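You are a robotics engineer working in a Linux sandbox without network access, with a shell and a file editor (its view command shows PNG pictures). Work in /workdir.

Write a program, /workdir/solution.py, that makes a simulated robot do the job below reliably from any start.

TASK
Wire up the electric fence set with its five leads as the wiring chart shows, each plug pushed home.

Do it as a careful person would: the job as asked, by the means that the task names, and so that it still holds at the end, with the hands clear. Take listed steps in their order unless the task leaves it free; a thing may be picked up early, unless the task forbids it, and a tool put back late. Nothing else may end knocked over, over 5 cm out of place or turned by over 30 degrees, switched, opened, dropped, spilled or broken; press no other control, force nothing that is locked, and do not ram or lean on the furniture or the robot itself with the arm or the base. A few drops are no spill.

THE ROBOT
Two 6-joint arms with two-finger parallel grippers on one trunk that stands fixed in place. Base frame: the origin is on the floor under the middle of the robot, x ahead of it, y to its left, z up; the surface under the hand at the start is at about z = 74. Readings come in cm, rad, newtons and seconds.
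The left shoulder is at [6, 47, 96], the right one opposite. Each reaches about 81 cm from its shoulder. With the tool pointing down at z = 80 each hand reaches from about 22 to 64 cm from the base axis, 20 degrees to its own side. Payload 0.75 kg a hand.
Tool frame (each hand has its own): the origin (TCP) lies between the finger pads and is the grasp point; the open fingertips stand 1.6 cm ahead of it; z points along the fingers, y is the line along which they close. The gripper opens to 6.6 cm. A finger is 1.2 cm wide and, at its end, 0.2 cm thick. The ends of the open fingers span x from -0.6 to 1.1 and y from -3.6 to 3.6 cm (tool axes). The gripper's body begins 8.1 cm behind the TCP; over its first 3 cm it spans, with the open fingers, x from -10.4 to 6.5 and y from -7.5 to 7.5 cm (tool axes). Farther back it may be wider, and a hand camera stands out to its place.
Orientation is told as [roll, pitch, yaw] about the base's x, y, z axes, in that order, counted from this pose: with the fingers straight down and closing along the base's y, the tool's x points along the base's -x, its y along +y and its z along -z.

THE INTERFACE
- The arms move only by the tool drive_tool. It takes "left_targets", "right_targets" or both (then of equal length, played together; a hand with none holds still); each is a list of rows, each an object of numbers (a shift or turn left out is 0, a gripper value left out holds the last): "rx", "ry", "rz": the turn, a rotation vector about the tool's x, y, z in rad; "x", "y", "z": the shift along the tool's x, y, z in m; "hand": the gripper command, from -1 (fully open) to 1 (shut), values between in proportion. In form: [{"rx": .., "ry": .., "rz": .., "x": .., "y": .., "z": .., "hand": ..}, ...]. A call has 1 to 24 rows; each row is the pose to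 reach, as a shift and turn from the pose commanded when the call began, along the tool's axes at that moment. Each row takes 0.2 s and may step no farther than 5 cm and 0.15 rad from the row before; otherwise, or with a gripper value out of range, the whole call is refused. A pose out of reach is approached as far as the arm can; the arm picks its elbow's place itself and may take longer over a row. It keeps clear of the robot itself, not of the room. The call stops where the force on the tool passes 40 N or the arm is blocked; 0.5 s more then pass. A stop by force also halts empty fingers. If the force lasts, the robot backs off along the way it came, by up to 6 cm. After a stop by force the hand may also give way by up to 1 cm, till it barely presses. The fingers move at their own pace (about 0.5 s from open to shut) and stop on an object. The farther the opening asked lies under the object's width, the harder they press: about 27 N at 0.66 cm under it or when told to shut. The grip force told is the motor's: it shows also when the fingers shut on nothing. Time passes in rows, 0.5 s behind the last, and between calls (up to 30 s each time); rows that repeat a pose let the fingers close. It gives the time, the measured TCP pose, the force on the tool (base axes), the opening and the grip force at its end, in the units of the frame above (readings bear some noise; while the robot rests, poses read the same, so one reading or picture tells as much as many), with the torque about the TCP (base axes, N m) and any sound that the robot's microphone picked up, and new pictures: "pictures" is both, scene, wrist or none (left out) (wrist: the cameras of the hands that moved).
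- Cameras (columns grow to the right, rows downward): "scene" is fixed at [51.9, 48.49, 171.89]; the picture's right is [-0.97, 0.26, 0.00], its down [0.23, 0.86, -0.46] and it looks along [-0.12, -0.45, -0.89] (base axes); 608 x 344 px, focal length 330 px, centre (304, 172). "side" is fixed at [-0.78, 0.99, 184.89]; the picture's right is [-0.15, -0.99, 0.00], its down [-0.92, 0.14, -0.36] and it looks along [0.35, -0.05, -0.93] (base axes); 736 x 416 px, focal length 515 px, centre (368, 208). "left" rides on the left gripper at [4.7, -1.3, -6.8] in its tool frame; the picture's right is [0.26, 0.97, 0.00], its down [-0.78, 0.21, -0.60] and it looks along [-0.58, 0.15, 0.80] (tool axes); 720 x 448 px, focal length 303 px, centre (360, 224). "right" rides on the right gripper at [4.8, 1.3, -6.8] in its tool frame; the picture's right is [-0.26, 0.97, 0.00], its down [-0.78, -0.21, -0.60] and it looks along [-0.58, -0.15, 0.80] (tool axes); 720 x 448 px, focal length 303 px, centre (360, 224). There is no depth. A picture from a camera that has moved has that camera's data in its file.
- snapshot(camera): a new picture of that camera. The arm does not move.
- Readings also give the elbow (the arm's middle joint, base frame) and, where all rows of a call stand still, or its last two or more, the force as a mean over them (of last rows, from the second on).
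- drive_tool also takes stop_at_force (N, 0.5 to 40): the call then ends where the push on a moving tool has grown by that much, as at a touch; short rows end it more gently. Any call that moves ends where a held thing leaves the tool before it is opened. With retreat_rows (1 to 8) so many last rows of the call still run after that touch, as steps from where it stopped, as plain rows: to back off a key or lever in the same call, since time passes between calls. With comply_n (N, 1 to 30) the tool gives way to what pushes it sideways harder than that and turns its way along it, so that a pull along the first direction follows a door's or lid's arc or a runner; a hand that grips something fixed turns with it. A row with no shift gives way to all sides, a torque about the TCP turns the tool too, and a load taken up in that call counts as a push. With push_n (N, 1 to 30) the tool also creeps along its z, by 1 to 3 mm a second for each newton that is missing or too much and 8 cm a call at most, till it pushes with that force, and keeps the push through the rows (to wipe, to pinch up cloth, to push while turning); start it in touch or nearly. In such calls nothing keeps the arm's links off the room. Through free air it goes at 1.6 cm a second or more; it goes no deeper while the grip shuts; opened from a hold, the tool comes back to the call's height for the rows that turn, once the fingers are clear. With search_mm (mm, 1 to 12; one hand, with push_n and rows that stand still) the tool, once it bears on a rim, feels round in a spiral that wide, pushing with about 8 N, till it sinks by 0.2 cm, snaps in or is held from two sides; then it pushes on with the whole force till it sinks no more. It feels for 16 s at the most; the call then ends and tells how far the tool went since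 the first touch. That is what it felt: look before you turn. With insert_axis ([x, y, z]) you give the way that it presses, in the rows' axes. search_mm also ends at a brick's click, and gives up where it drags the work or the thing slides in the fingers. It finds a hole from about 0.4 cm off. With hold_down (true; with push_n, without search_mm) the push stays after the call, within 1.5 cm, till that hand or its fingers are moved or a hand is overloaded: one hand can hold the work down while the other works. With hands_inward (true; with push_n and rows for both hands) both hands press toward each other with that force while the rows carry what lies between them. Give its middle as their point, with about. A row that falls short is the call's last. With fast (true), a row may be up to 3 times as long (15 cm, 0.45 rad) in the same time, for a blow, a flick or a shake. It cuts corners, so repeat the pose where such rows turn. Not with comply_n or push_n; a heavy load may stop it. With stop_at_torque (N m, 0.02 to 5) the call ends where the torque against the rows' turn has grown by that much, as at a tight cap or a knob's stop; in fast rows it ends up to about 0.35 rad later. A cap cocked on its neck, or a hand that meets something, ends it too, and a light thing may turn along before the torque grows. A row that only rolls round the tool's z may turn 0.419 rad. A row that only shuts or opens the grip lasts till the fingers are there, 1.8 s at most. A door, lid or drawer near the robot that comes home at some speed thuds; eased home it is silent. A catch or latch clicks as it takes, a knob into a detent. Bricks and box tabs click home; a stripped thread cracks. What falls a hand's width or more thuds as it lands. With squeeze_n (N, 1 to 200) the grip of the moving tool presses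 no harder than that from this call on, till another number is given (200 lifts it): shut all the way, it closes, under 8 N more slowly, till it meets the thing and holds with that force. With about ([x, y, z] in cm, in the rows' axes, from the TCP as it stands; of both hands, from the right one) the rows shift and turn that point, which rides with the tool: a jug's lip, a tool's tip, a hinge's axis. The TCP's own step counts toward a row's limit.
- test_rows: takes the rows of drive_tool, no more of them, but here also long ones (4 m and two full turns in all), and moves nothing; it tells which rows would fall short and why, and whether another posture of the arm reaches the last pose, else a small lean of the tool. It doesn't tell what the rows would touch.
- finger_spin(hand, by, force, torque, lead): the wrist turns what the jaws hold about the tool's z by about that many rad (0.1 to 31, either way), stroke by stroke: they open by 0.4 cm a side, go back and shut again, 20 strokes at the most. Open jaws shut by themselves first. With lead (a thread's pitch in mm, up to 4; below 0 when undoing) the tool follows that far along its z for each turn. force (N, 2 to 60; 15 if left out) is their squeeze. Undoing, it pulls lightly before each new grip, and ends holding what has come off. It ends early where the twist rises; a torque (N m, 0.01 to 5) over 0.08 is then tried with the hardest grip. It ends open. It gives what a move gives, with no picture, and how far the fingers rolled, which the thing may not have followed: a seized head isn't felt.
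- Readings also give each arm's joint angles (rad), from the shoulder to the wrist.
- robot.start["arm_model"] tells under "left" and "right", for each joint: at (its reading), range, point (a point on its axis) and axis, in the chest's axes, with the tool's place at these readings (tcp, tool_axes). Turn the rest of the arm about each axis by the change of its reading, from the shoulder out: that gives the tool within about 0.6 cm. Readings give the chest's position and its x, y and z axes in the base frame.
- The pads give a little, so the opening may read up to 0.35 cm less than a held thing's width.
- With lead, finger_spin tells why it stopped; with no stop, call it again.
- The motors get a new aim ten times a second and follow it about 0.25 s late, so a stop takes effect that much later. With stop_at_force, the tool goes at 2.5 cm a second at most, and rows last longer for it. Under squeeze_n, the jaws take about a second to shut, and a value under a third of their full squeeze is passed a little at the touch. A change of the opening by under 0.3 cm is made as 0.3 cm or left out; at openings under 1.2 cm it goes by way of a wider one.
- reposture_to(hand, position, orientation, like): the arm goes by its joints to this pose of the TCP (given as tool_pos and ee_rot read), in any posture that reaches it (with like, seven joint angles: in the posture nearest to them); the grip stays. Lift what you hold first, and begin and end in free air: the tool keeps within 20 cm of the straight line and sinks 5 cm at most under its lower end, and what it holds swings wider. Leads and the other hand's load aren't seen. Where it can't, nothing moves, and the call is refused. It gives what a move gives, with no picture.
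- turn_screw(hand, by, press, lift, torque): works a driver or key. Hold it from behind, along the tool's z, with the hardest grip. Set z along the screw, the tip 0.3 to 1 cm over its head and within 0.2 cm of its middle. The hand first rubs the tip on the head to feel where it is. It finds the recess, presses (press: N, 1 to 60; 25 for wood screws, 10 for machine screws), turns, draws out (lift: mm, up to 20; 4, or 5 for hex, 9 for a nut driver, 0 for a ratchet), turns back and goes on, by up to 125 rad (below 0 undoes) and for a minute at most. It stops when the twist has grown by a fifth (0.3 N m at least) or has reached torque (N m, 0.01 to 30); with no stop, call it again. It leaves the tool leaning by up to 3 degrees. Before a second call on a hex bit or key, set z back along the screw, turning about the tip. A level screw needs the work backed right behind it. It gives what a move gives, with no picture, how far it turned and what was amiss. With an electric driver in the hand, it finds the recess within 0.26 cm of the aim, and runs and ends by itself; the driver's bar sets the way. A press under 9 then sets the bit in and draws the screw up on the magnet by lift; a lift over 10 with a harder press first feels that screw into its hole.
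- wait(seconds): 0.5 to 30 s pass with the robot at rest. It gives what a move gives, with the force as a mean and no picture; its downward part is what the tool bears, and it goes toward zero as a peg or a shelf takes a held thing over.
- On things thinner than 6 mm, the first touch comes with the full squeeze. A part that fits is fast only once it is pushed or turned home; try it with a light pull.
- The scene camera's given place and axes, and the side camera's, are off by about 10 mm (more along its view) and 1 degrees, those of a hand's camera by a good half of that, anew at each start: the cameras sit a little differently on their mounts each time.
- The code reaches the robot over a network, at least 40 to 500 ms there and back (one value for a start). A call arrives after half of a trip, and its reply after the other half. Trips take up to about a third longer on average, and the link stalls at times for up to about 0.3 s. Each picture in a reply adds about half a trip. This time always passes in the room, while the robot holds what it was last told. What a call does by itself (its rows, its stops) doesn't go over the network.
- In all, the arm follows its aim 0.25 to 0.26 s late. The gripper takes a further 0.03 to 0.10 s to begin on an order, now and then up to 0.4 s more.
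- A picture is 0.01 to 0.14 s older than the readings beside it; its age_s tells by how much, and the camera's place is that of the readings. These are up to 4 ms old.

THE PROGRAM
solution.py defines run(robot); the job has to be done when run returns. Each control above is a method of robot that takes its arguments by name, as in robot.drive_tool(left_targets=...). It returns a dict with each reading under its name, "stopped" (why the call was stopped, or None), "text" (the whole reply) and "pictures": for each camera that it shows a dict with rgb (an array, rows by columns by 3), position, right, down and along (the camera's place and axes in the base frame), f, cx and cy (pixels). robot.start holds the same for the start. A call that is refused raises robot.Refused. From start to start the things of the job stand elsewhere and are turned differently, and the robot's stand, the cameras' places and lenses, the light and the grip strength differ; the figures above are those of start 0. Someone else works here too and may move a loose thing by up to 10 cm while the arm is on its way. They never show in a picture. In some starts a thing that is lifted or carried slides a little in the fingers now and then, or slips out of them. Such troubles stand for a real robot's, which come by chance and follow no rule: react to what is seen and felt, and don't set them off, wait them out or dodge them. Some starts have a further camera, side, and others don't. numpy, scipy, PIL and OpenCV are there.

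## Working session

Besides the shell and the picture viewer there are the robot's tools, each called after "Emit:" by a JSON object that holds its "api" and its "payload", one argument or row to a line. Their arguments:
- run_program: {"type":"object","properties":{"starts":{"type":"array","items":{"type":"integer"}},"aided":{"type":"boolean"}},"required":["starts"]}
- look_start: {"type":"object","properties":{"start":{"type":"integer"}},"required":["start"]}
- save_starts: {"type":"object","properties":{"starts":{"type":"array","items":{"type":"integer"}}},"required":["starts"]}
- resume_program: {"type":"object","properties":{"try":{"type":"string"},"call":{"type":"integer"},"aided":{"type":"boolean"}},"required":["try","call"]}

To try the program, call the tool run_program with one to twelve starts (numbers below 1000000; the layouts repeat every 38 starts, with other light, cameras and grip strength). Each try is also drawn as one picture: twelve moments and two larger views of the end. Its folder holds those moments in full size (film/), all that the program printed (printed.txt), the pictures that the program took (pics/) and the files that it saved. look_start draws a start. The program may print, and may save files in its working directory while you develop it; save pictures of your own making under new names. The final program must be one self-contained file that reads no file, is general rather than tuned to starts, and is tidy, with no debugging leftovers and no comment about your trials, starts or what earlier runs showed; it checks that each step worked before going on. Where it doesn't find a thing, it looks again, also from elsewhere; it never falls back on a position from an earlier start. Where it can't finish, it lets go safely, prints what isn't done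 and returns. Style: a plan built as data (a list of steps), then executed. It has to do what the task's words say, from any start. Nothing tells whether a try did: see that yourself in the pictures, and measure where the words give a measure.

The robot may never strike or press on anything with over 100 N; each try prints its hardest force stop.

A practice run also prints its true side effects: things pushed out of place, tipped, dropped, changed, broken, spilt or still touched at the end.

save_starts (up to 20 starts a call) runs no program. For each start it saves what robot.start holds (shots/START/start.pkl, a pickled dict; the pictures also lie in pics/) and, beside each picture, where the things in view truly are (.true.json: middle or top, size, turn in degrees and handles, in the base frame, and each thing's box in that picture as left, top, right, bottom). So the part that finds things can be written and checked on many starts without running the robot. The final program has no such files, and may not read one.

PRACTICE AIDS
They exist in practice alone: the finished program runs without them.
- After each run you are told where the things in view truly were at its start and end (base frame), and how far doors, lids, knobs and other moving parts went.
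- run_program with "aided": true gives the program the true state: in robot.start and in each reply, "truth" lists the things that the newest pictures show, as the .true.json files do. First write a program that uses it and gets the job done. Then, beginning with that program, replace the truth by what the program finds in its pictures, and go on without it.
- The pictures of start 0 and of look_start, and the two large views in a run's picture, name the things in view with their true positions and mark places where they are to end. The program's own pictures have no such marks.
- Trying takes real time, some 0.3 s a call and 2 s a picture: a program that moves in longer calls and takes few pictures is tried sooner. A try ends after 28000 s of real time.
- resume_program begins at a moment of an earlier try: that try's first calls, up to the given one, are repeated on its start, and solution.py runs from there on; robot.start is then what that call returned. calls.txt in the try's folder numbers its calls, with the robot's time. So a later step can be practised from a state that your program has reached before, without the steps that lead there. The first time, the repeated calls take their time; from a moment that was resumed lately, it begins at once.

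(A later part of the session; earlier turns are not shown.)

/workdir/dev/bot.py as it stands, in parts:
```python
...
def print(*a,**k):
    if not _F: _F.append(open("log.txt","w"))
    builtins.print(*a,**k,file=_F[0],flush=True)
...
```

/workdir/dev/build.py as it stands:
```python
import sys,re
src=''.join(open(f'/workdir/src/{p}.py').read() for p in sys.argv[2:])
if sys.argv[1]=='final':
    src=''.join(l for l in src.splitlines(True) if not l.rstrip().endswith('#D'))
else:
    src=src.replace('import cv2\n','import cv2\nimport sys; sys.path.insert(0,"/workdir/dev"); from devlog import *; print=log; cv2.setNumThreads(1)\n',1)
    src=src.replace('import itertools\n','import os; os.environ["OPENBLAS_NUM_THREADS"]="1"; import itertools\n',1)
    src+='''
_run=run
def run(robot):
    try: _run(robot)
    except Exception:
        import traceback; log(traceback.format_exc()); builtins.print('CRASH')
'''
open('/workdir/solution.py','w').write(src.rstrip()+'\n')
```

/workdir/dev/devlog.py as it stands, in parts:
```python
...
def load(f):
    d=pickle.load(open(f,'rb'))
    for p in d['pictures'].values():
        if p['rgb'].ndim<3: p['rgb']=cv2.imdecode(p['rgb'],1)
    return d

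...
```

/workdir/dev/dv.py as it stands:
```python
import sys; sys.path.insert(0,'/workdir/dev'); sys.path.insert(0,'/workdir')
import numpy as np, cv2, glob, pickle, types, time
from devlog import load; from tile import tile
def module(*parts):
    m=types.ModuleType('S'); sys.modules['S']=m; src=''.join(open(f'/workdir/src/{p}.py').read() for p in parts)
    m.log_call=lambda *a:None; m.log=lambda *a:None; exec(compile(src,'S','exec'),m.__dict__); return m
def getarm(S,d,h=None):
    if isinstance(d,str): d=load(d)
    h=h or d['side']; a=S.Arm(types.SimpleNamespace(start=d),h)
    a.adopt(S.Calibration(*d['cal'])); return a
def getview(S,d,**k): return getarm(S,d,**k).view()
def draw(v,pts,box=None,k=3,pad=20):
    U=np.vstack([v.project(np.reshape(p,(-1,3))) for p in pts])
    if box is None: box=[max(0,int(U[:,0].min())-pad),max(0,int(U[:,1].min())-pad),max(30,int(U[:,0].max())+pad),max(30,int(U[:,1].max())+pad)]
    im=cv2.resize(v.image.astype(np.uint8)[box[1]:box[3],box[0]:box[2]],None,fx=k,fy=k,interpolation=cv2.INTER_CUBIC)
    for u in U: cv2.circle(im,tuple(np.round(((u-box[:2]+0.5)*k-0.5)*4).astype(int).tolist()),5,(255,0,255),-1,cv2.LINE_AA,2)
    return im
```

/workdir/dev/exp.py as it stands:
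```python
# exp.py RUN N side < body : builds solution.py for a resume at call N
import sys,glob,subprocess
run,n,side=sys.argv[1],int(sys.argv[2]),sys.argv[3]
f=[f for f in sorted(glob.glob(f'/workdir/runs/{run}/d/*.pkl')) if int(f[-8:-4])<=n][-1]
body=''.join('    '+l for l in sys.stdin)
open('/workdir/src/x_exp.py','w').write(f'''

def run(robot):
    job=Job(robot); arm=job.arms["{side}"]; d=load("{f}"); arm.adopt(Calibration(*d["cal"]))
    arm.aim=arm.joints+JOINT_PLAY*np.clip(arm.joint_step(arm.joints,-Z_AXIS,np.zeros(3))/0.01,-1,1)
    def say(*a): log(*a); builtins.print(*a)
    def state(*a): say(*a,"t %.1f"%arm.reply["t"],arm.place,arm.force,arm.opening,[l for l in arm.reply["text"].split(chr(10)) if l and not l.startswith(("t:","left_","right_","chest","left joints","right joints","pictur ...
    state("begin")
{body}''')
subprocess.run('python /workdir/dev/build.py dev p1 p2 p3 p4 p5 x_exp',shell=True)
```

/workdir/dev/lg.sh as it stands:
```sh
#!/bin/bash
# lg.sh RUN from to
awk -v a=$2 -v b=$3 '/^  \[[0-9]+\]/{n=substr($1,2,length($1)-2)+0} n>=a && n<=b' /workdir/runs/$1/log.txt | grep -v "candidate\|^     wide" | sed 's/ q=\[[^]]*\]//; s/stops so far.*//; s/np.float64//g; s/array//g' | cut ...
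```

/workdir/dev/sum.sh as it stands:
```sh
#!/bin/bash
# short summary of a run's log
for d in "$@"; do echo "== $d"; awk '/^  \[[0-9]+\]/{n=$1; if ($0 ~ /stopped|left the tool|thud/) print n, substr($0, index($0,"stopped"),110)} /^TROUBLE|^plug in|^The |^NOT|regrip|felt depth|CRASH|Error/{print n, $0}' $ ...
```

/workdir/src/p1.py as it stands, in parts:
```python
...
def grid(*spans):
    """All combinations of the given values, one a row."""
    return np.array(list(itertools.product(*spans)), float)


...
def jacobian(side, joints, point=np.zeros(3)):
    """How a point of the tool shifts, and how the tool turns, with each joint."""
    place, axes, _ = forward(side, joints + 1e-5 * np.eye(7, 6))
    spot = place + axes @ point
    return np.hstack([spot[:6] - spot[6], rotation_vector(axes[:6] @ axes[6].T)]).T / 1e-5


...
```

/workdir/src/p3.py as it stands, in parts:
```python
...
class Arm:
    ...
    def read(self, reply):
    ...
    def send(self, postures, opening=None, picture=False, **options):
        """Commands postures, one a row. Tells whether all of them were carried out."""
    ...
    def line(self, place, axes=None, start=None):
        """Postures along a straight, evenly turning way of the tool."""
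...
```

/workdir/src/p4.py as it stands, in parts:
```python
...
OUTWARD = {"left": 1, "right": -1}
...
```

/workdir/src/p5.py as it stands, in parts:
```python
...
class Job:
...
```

Emit:
{"api": "run_program", "payload": {
  "starts": [9,4,2],
  "aided": true
}}

```text
start 9: the program ran to its end; ended at 174 s after 92 calls; force stops 0; side effects: none; picture: runs/031_start9/film.png
truly, at the start (base frame, cm): yellow lead middle [38.6, 15.8, 74.3]; yellow jack plug middle [39.2, 33.5, 74.7], turned 178.0 degrees; yellow jack plug middle [38.0, -1.9, 74.7], turned 178.0 degrees; blue lead middle [28.8, 9.3, 74.4]; blue jack plug middle [32.7, 26.4, 74.7], turned 165.0 degrees; blue jack plug middle [23.3, -7.7, 74.7], turned 165.0 degrees; black lead middle [26.1, -5.4, 74.3]; black jack plug middle [26.9, 8.8, 74.7], turned 176.0 degrees; black jack plug middle [25.2, -19.5, 74.7], turned 176.0 degrees; red lead middle [36.1, -39.8, 74.3]; red jack plug middle [32.7, -22.5, 74.7], turned -169.0 degrees; red jack plug middle [39.6, -57.2, 74.7], turned -169.0 degrees; green lead middle [39.0, -30.5, 74.3]; green jack plug middle [39.0, -12.8, 74.7], turned 180.0 degrees; green jack plug middle [39.0, -48.2, 74.7], turned -180.0 degrees; wiring chart middle [72.4, -10.8, 87.4], turned -86.0 degrees
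truly, at the end (base frame, cm): yellow lead middle [38.6, 15.8, 74.3]; yellow jack plug middle [39.2, 33.5, 74.7], turned 178.0 degrees; yellow jack plug middle [38.0, -1.9, 74.7], turned 178.0 degrees; blue lead middle [28.8, 9.3, 74.4]; blue jack plug middle [32.7, 26.4, 74.7], turned 165.0 degrees; blue jack plug middle [23.3, -7.7, 74.7], turned 165.0 degrees; black lead middle [26.1, -5.4, 74.3]; black jack plug middle [26.9, 8.8, 74.7], turned 176.0 degrees; black jack plug middle [25.2, -19.5, 74.7], turned 176.0 degrees; red lead middle [36.1, -39.8, 74.3]; red jack plug middle [32.7, -22.5, 74.7], turned -169.0 degrees; red jack plug middle [39.6, -57.2, 74.7], turned -166.0 degrees; green lead middle [51.2, -34.4, 89.6]; green jack plug middle [50.0, -42.5, 80.5], turned 23.0 degrees; wiring chart middle [72.4, -10.8, 87.4], turned -86.0 degrees; fence insulator middle [75.5, -65.0, 76.0], turned -90.0 degrees

start 4: the program ran to its end; ended at 188 s after 107 calls; force stops 0; side effects: none; picture: runs/031_start4/film.png
truly, at the start (base frame, cm): yellow lead middle [40.5, 18.0, 74.3]; yellow jack plug middle [41.6, 35.7, 74.7], turned 176.0 degrees; yellow jack plug middle [39.4, 0.3, 74.7], turned 176.0 degrees; blue lead middle [35.9, 13.5, 74.3]; blue jack plug middle [36.4, 31.2, 74.7], turned 178.0 degrees; blue jack plug middle [35.4, -4.2, 74.7], turned 178.0 degrees; black lead middle [30.3, -21.5, 74.3]; black jack plug middle [28.1, -7.6, 74.7], turned -178.0 degrees; black jack plug middle [35.4, -34.6, 74.7], turned -154.0 degrees; red lead middle [32.7, -37.7, 74.3]; red jack plug middle [32.9, -20.0, 74.7], turned 180.0 degrees; red jack plug middle [32.6, -55.4, 74.7], turned 179.0 degrees; green lead middle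 [40.0, -33.7, 74.3]; green jack plug middle [39.1, -16.1, 74.7], turned -177.0 degrees; green jack plug middle [41.0, -51.4, 74.7], turned -177.0 degrees; wiring chart middle [73.6, -12.8, 87.4], turned -99.0 degrees
truly, at the end (base frame, cm): yellow lead middle [49.2, 17.1, 88.3]; yellow jack plug middle [50.0, 27.5, 80.5], turned -21.0 degrees; yellow jack plug middle [50.0, 6.2, 80.5], turned 93.0 degrees; blue lead middle [35.9, 13.5, 74.3]; blue jack plug middle [36.4, 31.2, 74.7], turned 178.0 degrees; blue jack plug middle [35.4, -4.2, 74.7], turned 178.0 degrees; black lead middle [30.3, -21.5, 74.3]; black jack plug middle [28.1, -7.6, 74.7], turned -178.0 degrees; black jack plug middle [35.4, -34.6, 74.7], turned -154.0 degrees; red lead middle [32.7, -37.7, 74.3]; red jack plug middle [32.9, -20.0, 74.7], turned 180.0 degrees; red jack plug middle [32.6, -55.4, 74.7], turned 179.0 degrees; green lead middle [40.0, -33.7, 74.3]; green jack plug middle [39.1, -16.1, 74.7], turned -177.0 degrees; green jack plug middle [41.0, -51.4, 74.7], turned -177.0 degrees

start 2: the program ran to its end; ended at 178 s after 104 calls; force stops 0; side effects: none; picture: runs/031_start2/film.png
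truly, at the start (base frame, cm): yellow lead middle [39.6, 14.6, 74.3]; yellow jack plug middle [41.6, 32.2, 74.7], turned 174.0 degrees; yellow jack plug middle [37.7, -3.0, 74.7], turned 174.0 degrees; blue lead middle [32.7, 16.7, 74.3]; blue jack plug middle [31.5, 34.3, 74.7], turned -176.0 degrees; blue jack plug middle [33.9, -1.0, 74.7], turned -176.0 degrees; black lead middle [25.4, -16.5, 74.3]; black jack plug middle [22.8, -2.6, 74.7], turned -169.0 degrees; black jack plug middle [28.1, -30.5, 74.7], turned -169.0 degrees; red lead middle [29.0, -31.9, 74.3]; red jack plug middle [30.9, -14.3, 74.7], turned 174.0 degrees; red jack plug middle [27.1, -49.5, 74.7], turned 174.0 degrees; green lead middle [42.4, -23.1, 74.3]; green jack plug middle [42.4, -5.5, 74.7], turned -180.0 degrees; green jack plug middle [42.4, -40.8, 74.7], turned -180.0 degrees
truly, at the end (base frame, cm): yellow lead middle [39.6, 14.6, 74.3]; yellow jack plug middle [41.6, 32.2, 74.7], turned 174.0 degrees; yellow jack plug middle [37.7, -3.0, 74.7], turned 174.0 degrees; blue lead middle [32.7, 16.7, 74.3]; blue jack plug middle [31.5, 34.3, 74.7], turned -176.0 degrees; blue jack plug middle [33.9, -1.0, 74.7], turned -176.0 degrees; black lead middle [25.4, -16.5, 74.3]; black jack plug middle [22.8, -2.6, 74.7], turned -169.0 degrees; black jack plug middle [28.1, -30.5, 74.7], turned -169.0 degrees; red lead middle [29.0, -31.9, 74.3]; red jack plug middle [30.9, -14.3, 74.7], turned 174.0 degrees; red jack plug middle [27.1, -49.5, 74.7], turned 174.0 degrees; green lead middle [49.6, -32.9, 89.1]; green jack plug middle [50.0, -25.7, 80.5], turned 10.0 degrees; green jack plug middle [50.0, -42.5, 80.5], turned 79.0 degrees; wiring chart middle [74.4, -8.3, 87.4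], turned -81.0 degrees
```

```bash
cd /workdir; dev/sum.sh runs/031_*; grep -h "fit:\|^board" runs/031_*/log.txt | cut -c1-260; dev/lg.sh 031_start9 16 200 170 | grep -v "miss \[" | grep -v "^  \[.* n=[12] "
```

```text
== runs/031_start2
[17] plug in green TESTE TERRA right [ 42.17 -40.17  74.41]
[63] plug in green ELETRIFICADOR TERRA right [ 42.58 -17.42  74.6 ]
== runs/031_start4
[16] plug in yellow REGULADOR SOL left [39.    1.38 74.54]
[49] plug in yellow PAINEL SOL left [41.74 31.24 74.46]
== runs/031_start9
[17] plug in green ELETRIFICADOR TERRA right [ 38.53 -14.13  74.65]
[48] plug in green TESTE TERRA right [ 40.1  -47.52  74.57]
   fit: median miss 0.34 px, max 0.9 [ 0.02 -0.01  0.   -0.29  1.24 -0.2   0.07  0.17 -0.01]
   fit: median miss 0.36 px, max 1.2 [-0.21 -0.1   0.28 -0.35  1.27 -0.21 -0.1  -0.06 -0.01  0.97 -0.08  0.18 -1.44 -0.18  3.03  0.17 -0.08 -0.08]
   fit: median miss 0.37 px, max 1.8 [-0.18 -0.08  0.24 -0.33  1.27 -0.12 -0.11  0.01 -0.01  0.83  0.14 -0.1  -1.53 -0.07  2.77  0.43  0.08 -0.07]
board [50.1  27.22 -0.01] [('r', [3, 4, 5, 6, 7, 8, 9]), ('r', [4, 5, 6, 7, 8, 9]), ('r', [4, 5, 6, 7, 8]), ('r', [4, 5, 6, 7, 8, 9]), ('l', [0, 1, 2, 3, 4, 5]), ('l', [0, 1, 2, 3, 4]), ('l', [1, 2, 3, 4, 5]), ('l', [0, 1, 2, 3, 4, 5])]
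   fit: median miss 0.18 px, max 0.6 [-0.29 -0.02 -0.05  2.72 -0.09  2.3   0.01 -0.03  0.07]
   fit: median miss 0.34 px, max 1.6 [-0.96 -0.55  0.69  3.32  1.1   2.02 -0.26  0.47  0.06 -0.11 -0.09  0.07 -0.59  2.19 -0.18 -0.14  0.02  0.01]
   fit: median miss 0.31 px, max 1.6 [-1.17 -0.55  0.69  3.31  1.1   1.98 -0.25  0.44  0.06  0.28 -0.16  0.09 -0.83  1.81  0.09 -0.5   0.01 -0.  ]
board [49.62 27.59 -0.  ] [('r', [2, 3, 4, 5, 6, 7, 8, 9]), ('r', [3, 4, 5, 6, 7, 8, 9]), ('r', [4, 5, 6, 7, 8]), ('r', [4, 5, 6, 7, 8, 9]), ('l', [0, 1, 2, 3, 4, 5]), ('l', [0, 1, 2, 3, 4]), ('l', [1, 2, 3, 4, 5]), ('l', [0, 1, 2, 3, 4, 5])]
   fit: median miss 0.20 px, max 0.6 [ 0.29  0.05  0.09 -4.75  0.47 -1.93  0.09  0.05 -0.06]
   fit: median miss 0.28 px, max 1.7 [ 0.72  0.04  0.3  -4.46  1.25 -1.67 -0.41 -0.28 -0.06 -0.01 -0.07 -0.1   1.39  0.15  0.31 -0.    0.01 -0.01]
   fit: median miss 0.27 px, max 1.6 [ 1.23  0.03  0.31 -4.46  1.26 -1.6  -0.43 -0.23 -0.06 -0.45 -0.12 -0.1   2.    1.17  0.39 -0.01 -0.36 -0.02]
board [49.55 27.09 -0.  ] [('r', [4, 5, 6, 7, 8, 9]), ('r', [5, 6, 7, 8, 9]), ('r', [5, 6, 7, 8]), ('r', [5, 6, 7, 8, 9]), ('l', [0, 1, 2, 3, 4, 5, 6]), ('l', [0, 1, 2, 3, 4, 5]), ('l', [1, 2, 3, 4, 5, 6]), ('l', [0, 1, 2, 3, 4, 5])]
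  [16] t=42 l n=14 p=[ 33.49  49.84 103.84] e=[-0.45 -0.18 -0.92] F=[-1  1 -4] w=1.3   
  [17] t=44 r n=7 p=[ 34.52 -31.91 104.47] e=[-0.43 -0.34  0.18] F=[-3 -3 -3] w=1.3 PIC  
found green [(([ 38.53, -14.13,  74.65]), ([ 0.02,  1.  , -0.05]), (0.95)), (([ 38.46, -47.48,  74.73]), ([ 0.02, -1.  , -0.02]), (0.94))] expected [([ 38.51, -47.51,  74
   truth [('gre', [39.0, -12.8, 74.7], 180.0, 90), ('gre', [39.0, -48.2, 74.7], -180.0, 90)]
plug in green ELETRIFICADOR TERRA right [ 38.53 -14.13  74.65]
  [18] t=48 r n=9 p=[ 31.25 -14.55  86.71] e=[ 0.56 -0.03  0.76] F=[0 0 3] w=1.3 PIC  
   size up [ 38.43 -14.16  74.87] [0.01 1.   0.  ] -> [ 0.01  1.   -0.  ] planes 0.87
   sized [ 38.38 -14.17  74.92] [ 0.01  1.   -0.  ] 0.71
   truth [('gre', [39.0, -12.8, 74.7], 180.0, 90), ('gre', [39.0, -48.2, 74.7], -180.0, 90)]
grasp [60. -5.] cost 2.0
  [19] t=53 r n=20 p=[ 37.83 -16.58  80.31] e=[0.18 0.65 0.92] F=[1 1 2] w=2.79 PIC  
   refind [ 38.47 -14.29  74.68] [-0.    1.    0.01] moved [ 0.09 -0.13 -0.24] 0.69 2
  [20] t=55 r n=4 p=[ 38.32 -15.11  77.48] e=[0.11 0.04 0.73] F=[-4 -2  3] w=2.79 PIC  
   refind [ 38.43 -14.26  74.61] [0.   1.   0.02] moved [-0.04  0.03 -0.07] 0.79 2
  [21] t=57 r n=3 p=[ 38.21 -15.32  76.  ] e=[0.32 0.4  0.9 ] F=[1 0 1] w=2.79   
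  [27] t=63 r n=4 p=[ 38.34 -15.11  75.59] e=[-0.09 -0.02 -0.04] F=[ 0 -1  0] w=1.24   
  [28] t=65 r n=4 p=[ 38.2  -15.37  78.75] e=[-0.13 -0.15 -0.94] F=[ 4  2 -3] w=1.24   
   held [1.3  0.03 1.88] back 1.22 depth 1.26 angle 59.5 skew 1.0 tip [3.88 0.08 3.4 ] 0.80
  [30] t=71 r n=20 p=[ 43.14 -25.93  88.04] e=[ 0.08  0.39 -0.35] F=[ 3  2 -4] w=1.24   
  [31] t=72 r n=5 p=[ 45.1  -23.54  86.98] e=[ 0.03 -0.16  0.44] F=[-3 -3  1] w=1.24 PIC  
   held [1.29 0.02 1.91] back 1.20 depth 1.31 angle 60.1 skew 1.0 tip [3.88 0.08 3.4 ] 0.76
   ring [ 49.43 -26.11  80.18] moved [-0.07 -0.   -0.04] 0.98
  [32] t=74 r n=4 p=[ 46.62 -24.4   86.  ] e=[-0.32  0.18  0.51] F=[-3 -3  2] w=1.24 PIC  
   held [1.29 0.02 1.91] back 1.20 depth 1.31 angle 60.2 skew 1.0 tip [3.89 0.08 3.39] 0.77
   ring [ 49.44 -26.11  80.14] moved [ 0.01 -0.   -0.04] 0.97
  [33] t=77 r n=4 p=[ 48.45 -26.11  85.76] e=[-0.09 -0.    0.62] F=[-3 -2  3] w=1.24 PIC  
   held [1.3  0.03 1.89] back 1.21 depth 1.29 angle 60.1 skew 1.0 tip [3.89 0.08 3.39] 0.72
   ring [ 49.47 -26.14  80.15] moved [ 0.03 -0.03  0.  ] 0.34
   entry depth 0.43
  [40] t=85 r n=8 p=[ 48.39 -26.13  83.57] e=[ 0.28  0.46 -0.21] F=[-1  0  6] w=1.24   
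   light push depth 1.63
   held [ 1.08 -0.01  2.1 ] back 1.12 depth 1.36 angle 48.3 skew 0.1 tip [ 3.32 -0.    4.09] 0.61
  [42] t=90 r n=15 p=[ 48.49 -26.12  81.8 ] e=[ 0.16  0.09 -1.07] F=[ 3 -3 24] w=1.24   heard: snap
   push 26 front over hole [ 4.62 -0.1  -2.43] True
  [43] t=92 r n=8 p=[ 48.38 -26.12  81.87] e=[-0.09  0.03  0.7 ] F=[-2 -2 10] w=1.24   
The green plug in ELETRIFICADOR TERRA is home.
  [44] t=94 r n=3 p=[ 48.34 -26.2   81.65] e=[-0.01 -0.04  0.43] F=[-6 -2 10] w=2.63   
  [45] t=95 r n=3 p=[ 46.66 -26.72  82.24] e=[-0.37 -0.46 -1.56] F=[ 4  2 -4] w=2.65   
  [47] t=98 r n=4 p=[ 42.8  -26.32  85.64] e=[ 0.18 -0.04 -0.6 ] F=[ 2  2 -4] w=2.65   
  [48] t=102 r n=19 p=[ 32.73 -35.48 104.34] e=[-0.    0.08 -0.46] F=[ 0  1 -3] w=1.35 PIC  
found green [(([ 40.1 , -47.52,  74.57]), ([-0.45, -0.89, -0.08]), (0.9))] expected []
   truth [('gre', [50.0, -25.7, 80.5], -88.0, 1), ('gre', [40.2, -48.0, 74.7], 150.0, 82)]
plug in green TESTE TERRA right [ 40.1  -47.52  74.57]
  [49] t=105 r n=10 p=[ 41.66 -56.55  84.58] e=[-0.42  0.41 -0.23] F=[-5  3  1] w=1.35 PIC  
   size up [ 39.99 -47.44  74.82] [-0.39 -0.92 -0.06] -> [-0.41 -0.9  -0.16] planes 0.78
   sized [ 40.01 -47.05  74.42] [-0.4  -0.9  -0.16] 0.64
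   truth [('gre', [50.0, -25.7, 80.5], -88.0, 1), ('gre', [40.2, -48.0, 74.7], 150.0, 82)]
grasp [100.   0.] cost 4.1
  [50] t=109 r n=12 p=[ 39.68 -48.37  80.68] e=[ 0.12 -0.31 -0.19] F=[ 5 -2 -4] w=2.84 PIC  
   refind [ 40.5  -46.3   73.35] [-0.37 -0.9  -0.21] moved [ 0.49  0.76 -1.07] 0.54 2
  [51] t=112 r n=5 p=[ 40.32 -46.62  76.12] e=[-0.06  0.04  0.32] F=[-3  1  3] w=2.84 PIC  
   refind [ 39.98 -47.32  74.66] [-0.38 -0.9  -0.23] moved [-0.52 -1.03  1.31] 0.45 2
  [52] t=114 r n=3 p=[ 39.72 -47.75  77.7 ] e=[-0.01  0.09 -0.39] F=[ 4  0 -4] w=2.84 PIC  
   refind [ 39.9  -47.46  74.84] [-0.41 -0.91 -0.08] moved [-0.08 -0.14  0.19] 0.53 2
  [53] t=116 r n=3 p=[ 39.92 -47.47  76.52] e=[-0.04 -0.04  0.39] F=[-4  0  2] w=2.84   
  [58] t=121 r n=4 p=[ 39.74 -47.41  75.9 ] e=[-0.07 -0.04 -0.03] F=[0 0 0] w=1.24   
  [59] t=122 r n=4 p=[ 39.99 -47.62  79.71] e=[-0.3  -0.04 -0.47] F=[ 2  0 -4] w=1.24   
   held [1.41 0.04 0.86] back 1.17 depth 1.02 angle 97.9 skew 1.3 tip [4.37 0.11 0.45] 0.57
spot [ 40.99 -44.64  74.69] [ 0.5  -0.87  0.  ] cost 3.4
  [61] t=127 r n=13 p=[ 38.42 -40.76  78.28] e=[0.4  0.05 0.46] F=[2 0 2] w=1.24   
  [63] t=130 r n=5 p=[ 40.06 -42.36  76.43] e=[0.19 0.32 0.53] F=[-3 -1  3] w=1.31   
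  [69] t=136 r n=3 p=[ 39.92 -42.64  75.32] e=[0.01 0.01 0.02] F=[0 0 4] w=1.24   
  [70] t=138 r n=4 p=[ 39.63 -42.72  78.46] e=[-0.2   0.03 -0.86] F=[ 5  2 -4] w=1.24   
   held [1.42 0.01 1.41] back 1.30 depth 0.84 angle 64.2 skew 0.5 tip [4.11 0.04 2.71] 0.73
  [72] t=144 r n=24 p=[ 43.13 -42.43  87.11] e=[ 0.05  0.37 -0.37] F=[ 3  3 -3] w=1.24   
  [74] t=148 r n=7 p=[ 47.05 -38.82  86.79] e=[-0.01 -0.23  0.39] F=[-2 -4  3] w=1.24 PIC  
   held [1.41 0.02 1.42] back 1.29 depth 0.87 angle 64.8 skew 0.9 tip [4.12 0.07 2.69] 0.68
   ring [ 49.49 -42.99  80.06] moved [ 0.   -0.07 -0.16] 0.78
  [75] t=150 r n=4 p=[ 48.1  -40.38  85.65] e=[-0.18  0.21  0.42] F=[-3 -1  2] w=1.24 PIC  
   held [1.41 0.02 1.42] back 1.29 depth 0.88 angle 64.8 skew 0.9 tip [4.12 0.07 2.69] 0.67
   ring [ 49.43 -42.94  80.04] moved [-0.06  0.04 -0.03] 0.74
  [76] t=152 r n=4 p=[ 48.67 -42.77  85.36] e=[0.27 0.11 0.83] F=[1 1 0] w=1.24 PIC  
   held [1.42 0.02 1.42] back 1.29 depth 0.87 angle 64.7 skew 0.9 tip [4.12 0.07 2.69] 0.63
   ring [ 49.44 -42.96  80.04] moved [ 0.   -0.02  0.01] 0.01
   entry depth 0.48
  [86] t=162 r n=8 p=[ 48.73 -42.59  83.2 ] e=[ 0.34  0.3  -0.42] F=[-4 -1  9] w=1.24   
   light push depth 1.71
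   held [1.26 0.   1.64] back 1.17 depth 1.04 angle 59.5 skew 0.6 tip [3.84 0.03 3.16] 0.48
  [88] t=167 r n=15 p=[ 48.82 -42.59  81.76] e=[ 0.1   0.03 -0.88] F=[-5 -6 30] w=1.24   heard: snap
   push 26 front over hole [ 3.18 -1.38 -0.62] True
  [89] t=170 r n=8 p=[ 48.67 -42.57  81.84] e=[-0.18  0.02  0.61] F=[-3 -1 10] w=1.24   
The green plug in TESTE TERRA is home.
  [90] t=171 r n=3 p=[ 48.61 -42.59  81.51] e=[-0.08 -0.02  0.21] F=[ 0 -1  6] w=2.65   
  [91] t=172 r n=3 p=[ 46.97 -42.14  82.26] e=[-0.35 -0.2  -1.07] F=[ 3  2 -6] w=2.65   
  [92] t=174 r n=4 p=[ 43.1  -40.03  84.28] e=[ 0.26 -0.   -0.58] F=[ 3  2 -4] w=2.65   
```

```bash
cd /workdir/dev; cat > k1.py <<'EOF'
from dv import *
np.set_printoptions(precision=2,suppress=True,linewidth=200)
S=module('p1','p2','p3')
import matplotlib; matplotlib.use('Agg'); import matplotlib.pyplot as plt
fig,ax=plt.subplots(2,3,figsize=(15,9))
for run in sorted(glob.glob('../runs/031_*')):
    T=np.loadtxt(run+'/tab.txt')
    R=[]
    for r in T:
        side='left' if r[1] else 'right'; q,aim,W=r[3:9],r[9:15],r[15:21]
        J=S.jacobian(side,q); J[:3]/=100
        R.append(np.r_[r[:3],aim-q,-J.T@W])
    R=np.array(R); m=R[:,2]==0
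    for j in range(6):
        a=ax.flat[j]; a.plot(R[m,3+j]*1000,R[m,9+j],'.'); a.set_title('q%d'%(j+1)); a.grid(True)
plt.savefig('t.png',dpi=80)
EOF
python k1.py
```

```text
Traceback (most recent call last):
  File "/workdir/dev/k1.py", line 4, in <module>
    import matplotlib; matplotlib.use('Agg'); import matplotlib.pyplot as plt
    ^^^^^^^^^^^^^^^^^
ModuleNotFoundError: No module named 'matplotlib'
```

View /workdir/dev/t.png

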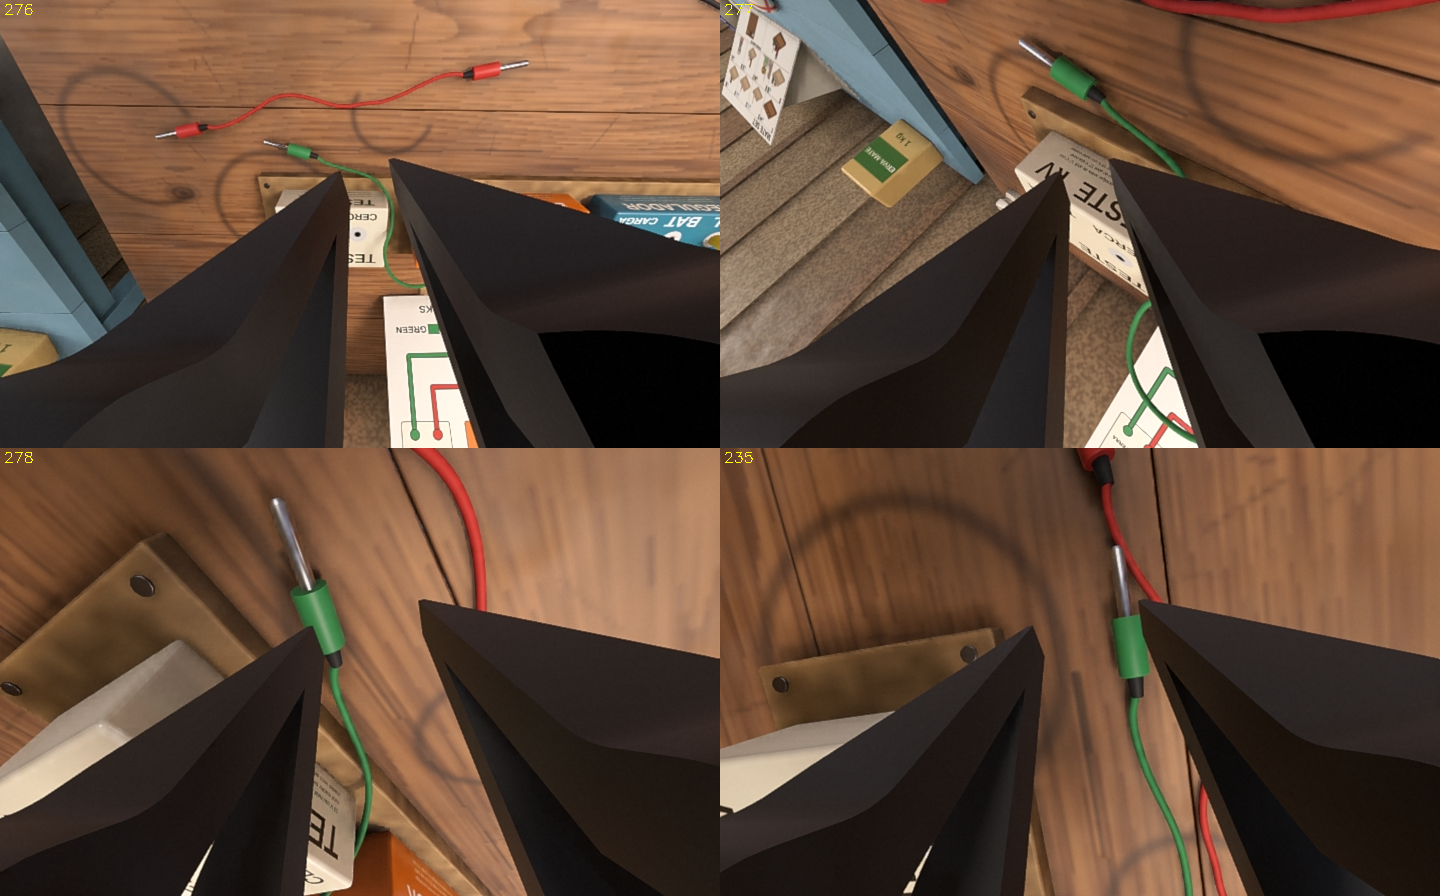

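```bash
cd /workdir/dev; cat > plot.py <<'EOF'
import numpy as np, cv2
COL=[(200,0,0),(0,140,0),(0,0,220),(200,120,0),(160,0,160),(0,150,150),(90,90,90),(0,0,0)]
def scatter(series,title,w=480,h=380,xr=None,yr=None):
    im=np.full((h,w,3),255,np.uint8); X=np.concatenate([s[0] for s in series]); Y=np.concatenate([s[1] for s in series])
    x0,x1=xr or (X.min(),X.max()); y0,y1=yr or (Y.min(),Y.max())
    fx=lambda x:int(45+(x-x0)/(x1-x0+1e-9)*(w-55)); fy=lambda y:int(h-25-(y-y0)/(y1-y0+1e-9)*(h-45))
    for t in np.linspace(0,1,5):
        x=x0+t*(x1-x0); y=y0+t*(y1-y0)
        cv2.line(im,(fx(x),20),(fx(x),h-25),(225,225,225)); cv2.line(im,(45,fy(y)),(w-10,fy(y)),(225,225,225))
        cv2.putText(im,'%.3g'%x,(fx(x)-18,h-8),0,0.4,(0,0,0)); cv2.putText(im,'%.3g'%y,(0,fy(y)+4),0,0.4,(0,0,0))
    for k,(xs,ys) in enumerate(series):
        for x,y in zip(xs,ys): cv2.circle(im,(fx(x),fy(y)),2,COL[k%8],-1)
    cv2.putText(im,title,(60,14),0,0.5,(0,0,0)); return im
def save(ims,cols):
    while len(ims)%cols: ims.append(ims[0]*0)
    cv2.imwrite('/workdir/dev/t.png',np.vstack([np.hstack(ims[i:i+cols]) for i in range(0,len(ims),cols)])[...,::-1])
EOF
cat > k1.py <<'EOF'
from dv import *
from plot import *
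np.set_printoptions(precision=2,suppress=True,linewidth=200)
S=module('p1','p2','p3')
A=[]
for run in sorted(glob.glob('../runs/031_*')):
    T=np.loadtxt(run+'/tab.txt')
    R=[]
    for r in T:
        side='left' if r[1] else 'right'; q,aim,W=r[3:9],r[9:15],r[15:21]
        J=S.jacobian(side,q); J[:3]/=100
        R.append(np.r_[r[:3],aim-q,-J.T@W])
    R=np.array(R); A.append(R[R[:,2]==0])
save([scatter([(R[:,3+j]*1000,R[:,9+j]) for R in A],'q%d'%(j+1)) for j in range(6)],3)
R=np.vstack(A)
for j in range(6): print(j+1,np.polyfit(R[:,3+j],R[:,9+j],1))
EOF
python k1.py
```

```text
1 [13.79  0.  ]
2 [47.34  0.15]
3 [94.75  0.09]
4 [0.36 0.03]
5 [37.87 -0.19]
6 [ 0.07 -0.  ]
```

View /workdir/dev/t.png

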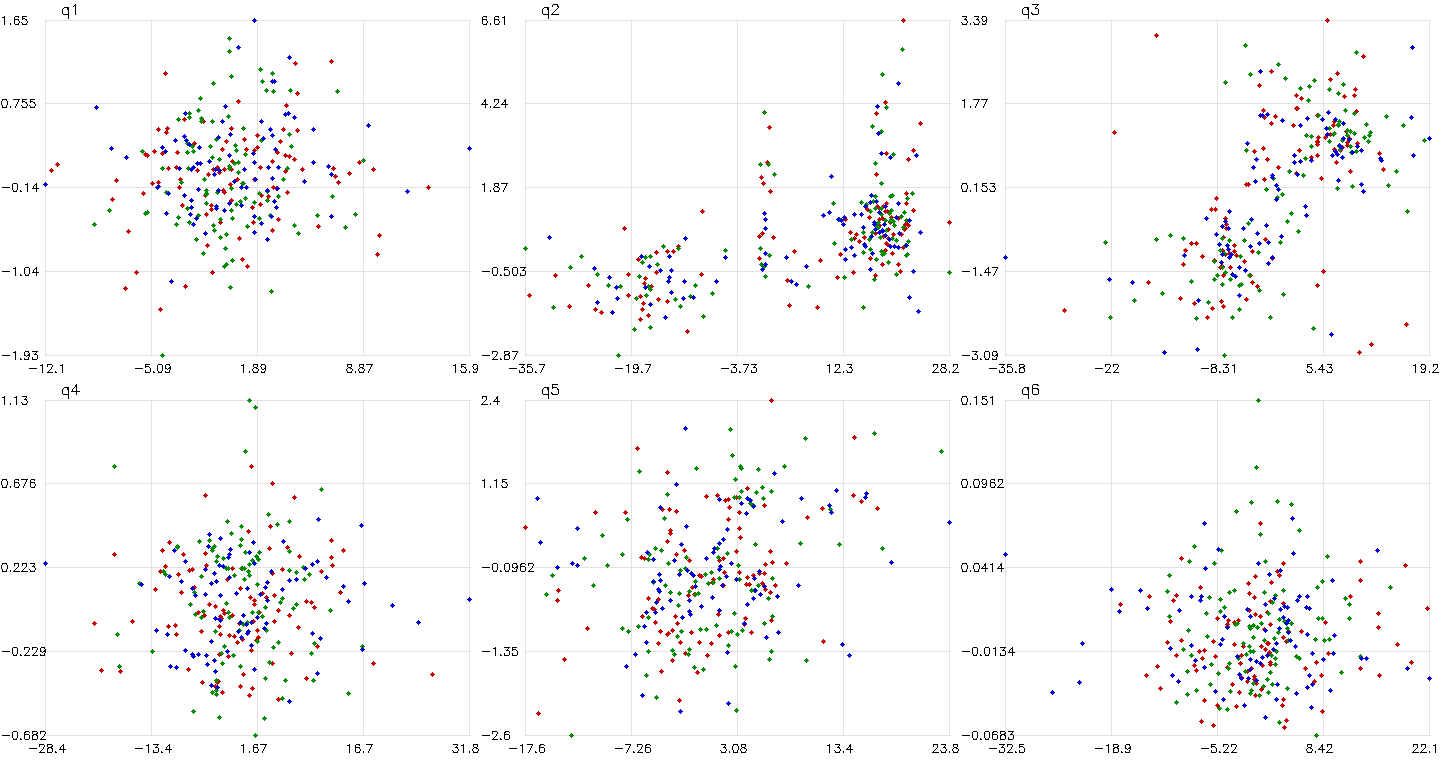

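```bash
cd /workdir; grep -n "^42\|^43\|^44\| 43 " runs/031_start9/calls.txt | head -5; python dev/exp.py 031_start9 43 right <<'EOF'
R=[]
def rec():
    J=jacobian(arm.side,arm.joints); J[:3]/=100
    W=np.r_[arm.force,arm.reply[arm.side+"_ft_torque"]]
    R.append(np.r_[arm.aim-arm.joints,-J.T@W]); log(R[-1][:6]*1000,R[-1][6:],arm.force,arm.place)
base=arm.aim.copy(); rnd=np.random.default_rng(0)
J=jacobian(arm.side,arm.joints,np.array([0.25,0,1.2]))
unitload=-J[2]/100/np.array([100,150,150,60,60,30])
say(unitload*1000)
for F in (0,3,6,9,12,15,9,3):
    arm.send([base+F*unitload]*4); rec(); state(F)
for k in range(30):
    arm.send([base+6*unitload+rnd.uniform(-1,1,6)*[0.015,0.015,0.015,0.02,0.02,0.015]]*4); rec()
R=np.array(R); np.save('R.npy',R)
for j in range(6):
    p=np.polyfit(R[:,j],R[:,6+j],1); say(j+1,p,np.std(R[:,6+j]-np.polyval(p,R[:,j])),np.std(R[:,6+j]))
EOF
```

```text
42:42 89.7 s drive_tool
43:43 92.0 s drive_tool
44:44 93.5 s drive_tool
```

Emit:
{"api": "resume_program", "payload": {
  "try": "031_start9",
  "call": 43,
  "aided": true
}}

```text
start 9: the program ran to its end; ended at 92 s after 0 calls; force stops 0; side effects: fence green lead a is still touched; picture: runs/032_start9/film.png
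truly, at the start (base frame, cm): yellow lead middle [38.6, 15.8, 74.3]; yellow jack plug middle [39.2, 33.5, 74.7], turned 178.0 degrees; yellow jack plug middle [38.0, -1.9, 74.7], turned 178.0 degrees; blue lead middle [28.8, 9.3, 74.4]; blue jack plug middle [32.7, 26.4, 74.7], turned 165.0 degrees; blue jack plug middle [23.3, -7.7, 74.7], turned 165.0 degrees; black lead middle [26.1, -5.4, 74.3]; black jack plug middle [26.9, 8.8, 74.7], turned 176.0 degrees; black jack plug middle [25.2, -19.5, 74.7], turned 176.0 degrees; red lead middle [36.1, -39.8, 74.3]; red jack plug middle [32.7, -22.5, 74.7], turned -169.0 degrees; red jack plug middle [39.6, -57.2, 74.7], turned -169.0 degrees; green lead middle [39.0, -30.5, 74.3]; green jack plug middle [39.0, -12.8, 74.7], turned 180.0 degrees; green jack plug middle [39.0, -48.2, 74.7], turned -180.0 degrees; wiring chart middle [72.4, -10.8, 87.4], turned -86.0 degrees
truly, at the end (base frame, cm): yellow lead middle [38.6, 15.8, 74.3]; yellow jack plug middle [39.2, 33.5, 74.7], turned 178.0 degrees; yellow jack plug middle [38.0, -1.9, 74.7], turned 178.0 degrees; blue lead middle [28.8, 9.3, 74.4]; blue jack plug middle [32.7, 26.4, 74.7], turned 165.0 degrees; blue jack plug middle [23.3, -7.7, 74.7], turned 165.0 degrees; black lead middle [26.1, -5.4, 74.3]; black jack plug middle [26.9, 8.8, 74.7], turned 176.0 degrees; black jack plug middle [25.2, -19.5, 74.7], turned 176.0 degrees; red lead middle [36.1, -39.8, 74.3]; red jack plug middle [32.7, -22.5, 74.7], turned -169.0 degrees; red jack plug middle [39.6, -57.2, 74.7], turned -168.0 degrees; green lead middle [47.5, -35.1, 81.8]; green jack plug middle [49.9, -25.7, 80.5], turned -88.0 degrees; green jack plug middle [40.2, -48.0, 74.7], turned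 150.0 degrees; wiring chart middle [72.4, -10.8, 87.4], turned -86.0 degrees
CRASH
```

```bash
cd /workdir; tail -8 runs/032_start9/log.txt
```

```text
  File "solution.py", line 1015, in __init__
    self.arms = {side: Arm(robot, side) for side in OUTWARD}
                       ~~~^^^^^^^^^^^^^
  File "solution.py", line 640, in __init__
    picture = robot.start["pictures"][side]
              ~~~~~~~~~~~~~~~~~~~~~~~^^^^^^
KeyError: 'left'
```

```bash
cd /workdir; python - <<'EOF'
s=open('dev/exp.py').read()
s=s.replace('job=Job(robot); arm=job.arms["{side}"]; d=load("{f}"); ','d=load("{f}"); st=robot.start; st["pictures"]=dict.fromkeys(OUTWARD,d["pictures"]["{side}"]); job=Job(robot); st["pictures"]=dict(); arm=job.arms["{side}"]; ')
open('dev/exp.py','w').write(s)
EOF
python dev/exp.py 031_start9 43 right <<'EOF'
R=[]
def rec():
    J=jacobian(arm.side,arm.joints); J[:3]/=100
    W=np.r_[arm.force,arm.reply[arm.side+"_ft_torque"]]
    R.append(np.r_[arm.aim-arm.joints,-J.T@W]); log(R[-1][:6]*1000,R[-1][6:],arm.force,arm.place)
base=arm.aim.copy(); rnd=np.random.default_rng(0)
J=jacobian(arm.side,arm.joints,np.array([0.25,0,1.2]))
unitload=-J[2]/100/np.array([100,150,150,60,60,30])
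say(unitload*1000)
for F in (0,3,6,9,12,15,9,3):
    arm.send([base+F*unitload]*4); rec(); state(F)
for k in range(30):
    arm.send([base+6*unitload+rnd.uniform(-1,1,6)*[0.015,0.015,0.015,0.02,0.02,0.015]]*4); rec()
R=np.array(R); np.save('R.npy',R)
for j in range(6):
    p=np.polyfit(R[:,j],R[:,6+j],1); say(j+1,p,np.std(R[:,6+j]-np.polyval(p,R[:,j])),np.std(R[:,6+j]))
EOF
```

```text
(no output)
```

Emit:
{"api": "resume_program", "payload": {
  "try": "031_start9",
  "call": 43,
  "aided": true
}}

```text
start 9: the program ran to its end; ended at 148 s after 38 calls; force stops 0; side effects: fence green lead a is still touched; picture: runs/033_start9/film.png
truly, at the start (base frame, cm): yellow lead middle [38.6, 15.8, 74.3]; yellow jack plug middle [39.2, 33.5, 74.7], turned 178.0 degrees; yellow jack plug middle [38.0, -1.9, 74.7], turned 178.0 degrees; blue lead middle [28.8, 9.3, 74.4]; blue jack plug middle [32.7, 26.4, 74.7], turned 165.0 degrees; blue jack plug middle [23.3, -7.7, 74.7], turned 165.0 degrees; black lead middle [26.1, -5.4, 74.3]; black jack plug middle [26.9, 8.8, 74.7], turned 176.0 degrees; black jack plug middle [25.2, -19.5, 74.7], turned 176.0 degrees; red lead middle [36.1, -39.8, 74.3]; red jack plug middle [32.7, -22.5, 74.7], turned -169.0 degrees; red jack plug middle [39.6, -57.2, 74.7], turned -169.0 degrees; green lead middle [39.0, -30.5, 74.3]; green jack plug middle [39.0, -12.8, 74.7], turned 180.0 degrees; green jack plug middle [39.0, -48.2, 74.7], turned -180.0 degrees; wiring chart middle [72.4, -10.8, 87.4], turned -86.0 degrees
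truly, at the end (base frame, cm): yellow lead middle [38.6, 15.8, 74.3]; yellow jack plug middle [39.2, 33.5, 74.7], turned 178.0 degrees; yellow jack plug middle [38.0, -1.9, 74.7], turned 178.0 degrees; blue lead middle [28.8, 9.3, 74.4]; blue jack plug middle [32.7, 26.4, 74.7], turned 165.0 degrees; blue jack plug middle [23.3, -7.7, 74.7], turned 165.0 degrees; black lead middle [26.1, -5.4, 74.3]; black jack plug middle [26.9, 8.8, 74.7], turned 176.0 degrees; black jack plug middle [25.2, -19.5, 74.7], turned 176.0 degrees; red lead middle [36.1, -39.8, 74.3]; red jack plug middle [32.7, -22.5, 74.7], turned -169.0 degrees; red jack plug middle [39.6, -57.2, 74.7], turned -168.0 degrees; green lead middle [47.6, -35.1, 81.8]; green jack plug middle [50.0, -25.7, 80.5], turned -88.0 degrees; green jack plug middle [40.2, -48.0, 74.7], turned 150.0 degrees; wiring chart middle [72.4, -10.8, 87.4], turned -86.0 degrees
begin t 92.0 [ 48.4  -26.12  81.89] [-1.6 -1.6  9.9] 1.24 []
[-0.    3.11  1.74  0.79 -2.91  0.  ]
0 t 93.5 [ 48.41 -26.11  81.89] [-3.6 -0.7 10.9] 1.24 []
3 t 94.9 [ 48.44 -26.12  81.86] [-2.6  0.7 17.5] 1.24 []
6 t 96.4 [ 48.43 -26.11  81.85] [ 1.4  1.9 19.1] 1.24 []
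9 t 97.8 [ 48.44 -26.1   81.84] [ 5.2  4.3 22.4] 1.24 []
12 t 99.3 [ 48.42 -26.11  81.81] [ 8.   1.1 26. ] 1.24 []
15 t 100.8 [ 48.32 -26.12  81.61] [11.2  2.6 28.6] 1.24 []
9 t 102.2 [ 48.32 -26.13  81.63] [ 7.5  2.9 19.8] 1.24 []
3 t 103.7 [ 48.31 -26.13  81.67] [3.7 1.1 8.4] 1.24 []
1 [142.45  -0.5 ] 0.5393031219716622 1.1773942262145576
2 [204.59   0.97] 1.1472415381466394 2.308436000544909
3 [299.96   4.09] 1.148136063894889 2.732058616842983
4 [39.63  0.48] 0.36230548889687986 0.5439544236026541
5 [84.61 -3.32] 0.5161718292751968 0.9017007299465377
6 [13.88  0.02] 0.07242703062055648 0.12968978548943305
```

```bash
cd /workdir; python - <<'EOF'
import numpy as np
np.set_printoptions(precision=2,suppress=True,linewidth=200)
R=np.load('runs/033_start9/R.npy'); X=np.c_[R[:,:6],np.ones(len(R))]
B=np.linalg.lstsq(X,R[:,6:],rcond=None)[0]; print(B.T); print((R[:,6:]-X@B).std(0))
print(np.c_[R[:,:6]*1000,R[:,6:]][:20])
EOF
```

```text
[[145.85  -7.67  26.92 -20.21 -23.95  16.96  -0.05]
 [-31.26 136.78  74.93   0.2  -95.46   9.93   3.38]
 [ 55.71  28.94 238.78  77.93 -10.14   4.67   2.11]
 [-13.74   4.12  44.4   26.24   7.52   4.61   0.37]
 [-26.91 -42.82 -29.8   -0.2   53.93 -12.19  -1.48]
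 [  1.88  -0.61  -8.18   3.95  -3.4   11.15   0.01]]
[0.48 0.48 0.62 0.15 0.17 0.03]
[[  0.31  18.46  -4.66  -1.96   4.5    1.    -0.42   4.56   1.6    0.3   -1.6    0.01]
 [  2.56  27.4   -0.42   8.53  -3.17  -5.45  -0.74   7.9    3.96   0.76  -2.77  -0.03]
 [  4.56  38.39   3.81  15.69  -6.7   -5.69  -0.38   9.32   5.94   1.09  -3.48  -0.05]
 [  5.84  48.12   8.59  22.14 -13.11  -5.56  -0.61  11.55   8.51   1.66  -4.28  -0.05]
 [  5.22  56.6   13.7   23.15 -22.89  -4.93   1.25  13.41   9.66   1.58  -5.54  -0.04]
 [  7.24  66.81  17.51  26.92 -18.97  -7.63   1.25  15.05  11.55   1.93  -6.03  -0.06]
 [  6.52  48.71   7.26  18.49  -2.01  -5.95   0.31  10.45   8.15   1.47  -3.93  -0.1 ]
 [  3.7   29.73  -1.07   2.36  12.54  -0.64   0.24   4.61   3.7    0.68  -1.79  -0.08]
 [  8.85  31.06  -9.15 -10.79  15.77   8.75   0.94   5.2    0.61  -0.18  -2.06   0.07]
 [  1.34  41.57   9.32   6.96   7.45  -9.47   1.21   8.25   6.98   1.17  -3.25  -0.19]
 [ 13.27  21.3    7.13   5.43   5.62  -8.91   1.93   6.08   5.87   0.76  -2.7   -0.12]
 [ -2.28  31.33 -11.93   4.47  -1.49  -5.73  -0.6    6.95   0.97   0.1   -2.52  -0.  ]
 [  2.98  30.76  18.84  20.87  -0.49  -4.52   0.12   8.93   9.8    1.96  -3.27  -0.14]
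 [  3.47  30.67  -1.6   -4.25  -3.56  -2.21   0.79   7.13   2.13   0.11  -2.92  -0.  ]
 [  1.7   45.27  17.93   2.96  -2.12  -8.81   0.42  11.15   7.46   1.18  -4.07  -0.21]
 [  5.58  32.95   5.41   9.55  -3.57   7.37   0.7    9.13   4.19   0.65  -3.77   0.14]
 [ -8.89  44.07  12.54   2.32  11.17 -14.13  -2.54   9.25   5.26   1.29  -2.48  -0.32]
 [  1.69  29.35   2.39  23.39  -1.23 -14.36   0.04   7.77   4.95   0.91  -3.11  -0.01]
 [  3.76  31.81  -5.24   4.99   7.18   8.72  -0.41   7.41   1.81   0.33  -2.78   0.12]
 [ -2.53  49.42   0.51  -0.22   8.96   5.47  -1.27  10.21   3.11   0.68  -3.3    0.06]]
```

```bash
cd /workdir; for r in runs/029_* runs/031_*; do echo -n "$r: "; awk '/^   light push depth/{l=$4} /^   felt depth/{l="f"$3} /^   push/{c++} /regrip at/{g="R"} /^The /{printf "%s/%d%s ", l, c, g; c=0; g=""}' $r/log.txt; echo; done
```

```text
runs/029_start12: 1.82/1 1.74/1 1.09/2 1.84/1 1.71/1 f1.01/2 1.69/1 1.51/1 1.24/1 1.44/1 
runs/029_start2: 1.74/1 1.83/1 1.07/2 f1.72/1 1.72/1 1.78/1 1.37/1 1.54/1 1.09/3R 1.69/1 
runs/029_start20: 1.78/1 1.19/1 1.15/1 1.77/1 1.17/2 1.47/1 1.14/3R 1.18/1 1.16/3R 
runs/029_start27: 1.79/1 1.18/1 1.83/1 1.23/1 1.21/1 1.20/1 1.21/1 1.10/1 1.26/1 f1.01/3R 
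runs/029_start4: 1.21/2 1.80/1 1.76/1 1.80/1 1.13/1 1.81/1 1.25/2 1.39/1 
runs/029_start5: 1.69/1 1.20/1 f1.01/2 1.35/1 0.93/2 1.64/1 1.26/1 1.74/1 1.31/1 1.16/2 
runs/029_start7: f1.06/2 1.14/3R 1.51/1 1.69/1 f1.92/1 1.12/2 f1.11/3R 1.17/2 1.15/2 1.66/1 
runs/029_start9: 1.06/2 1.22/1 1.21/1 1.55/1 0.96/3R 1.29/1 1.58/1 1.17/1 
runs/031_start2: 1.84/1 1.24/1 
runs/031_start4: 1.17/2 1.69/1 
runs/031_start9: 1.63/1 1.71/1 
```

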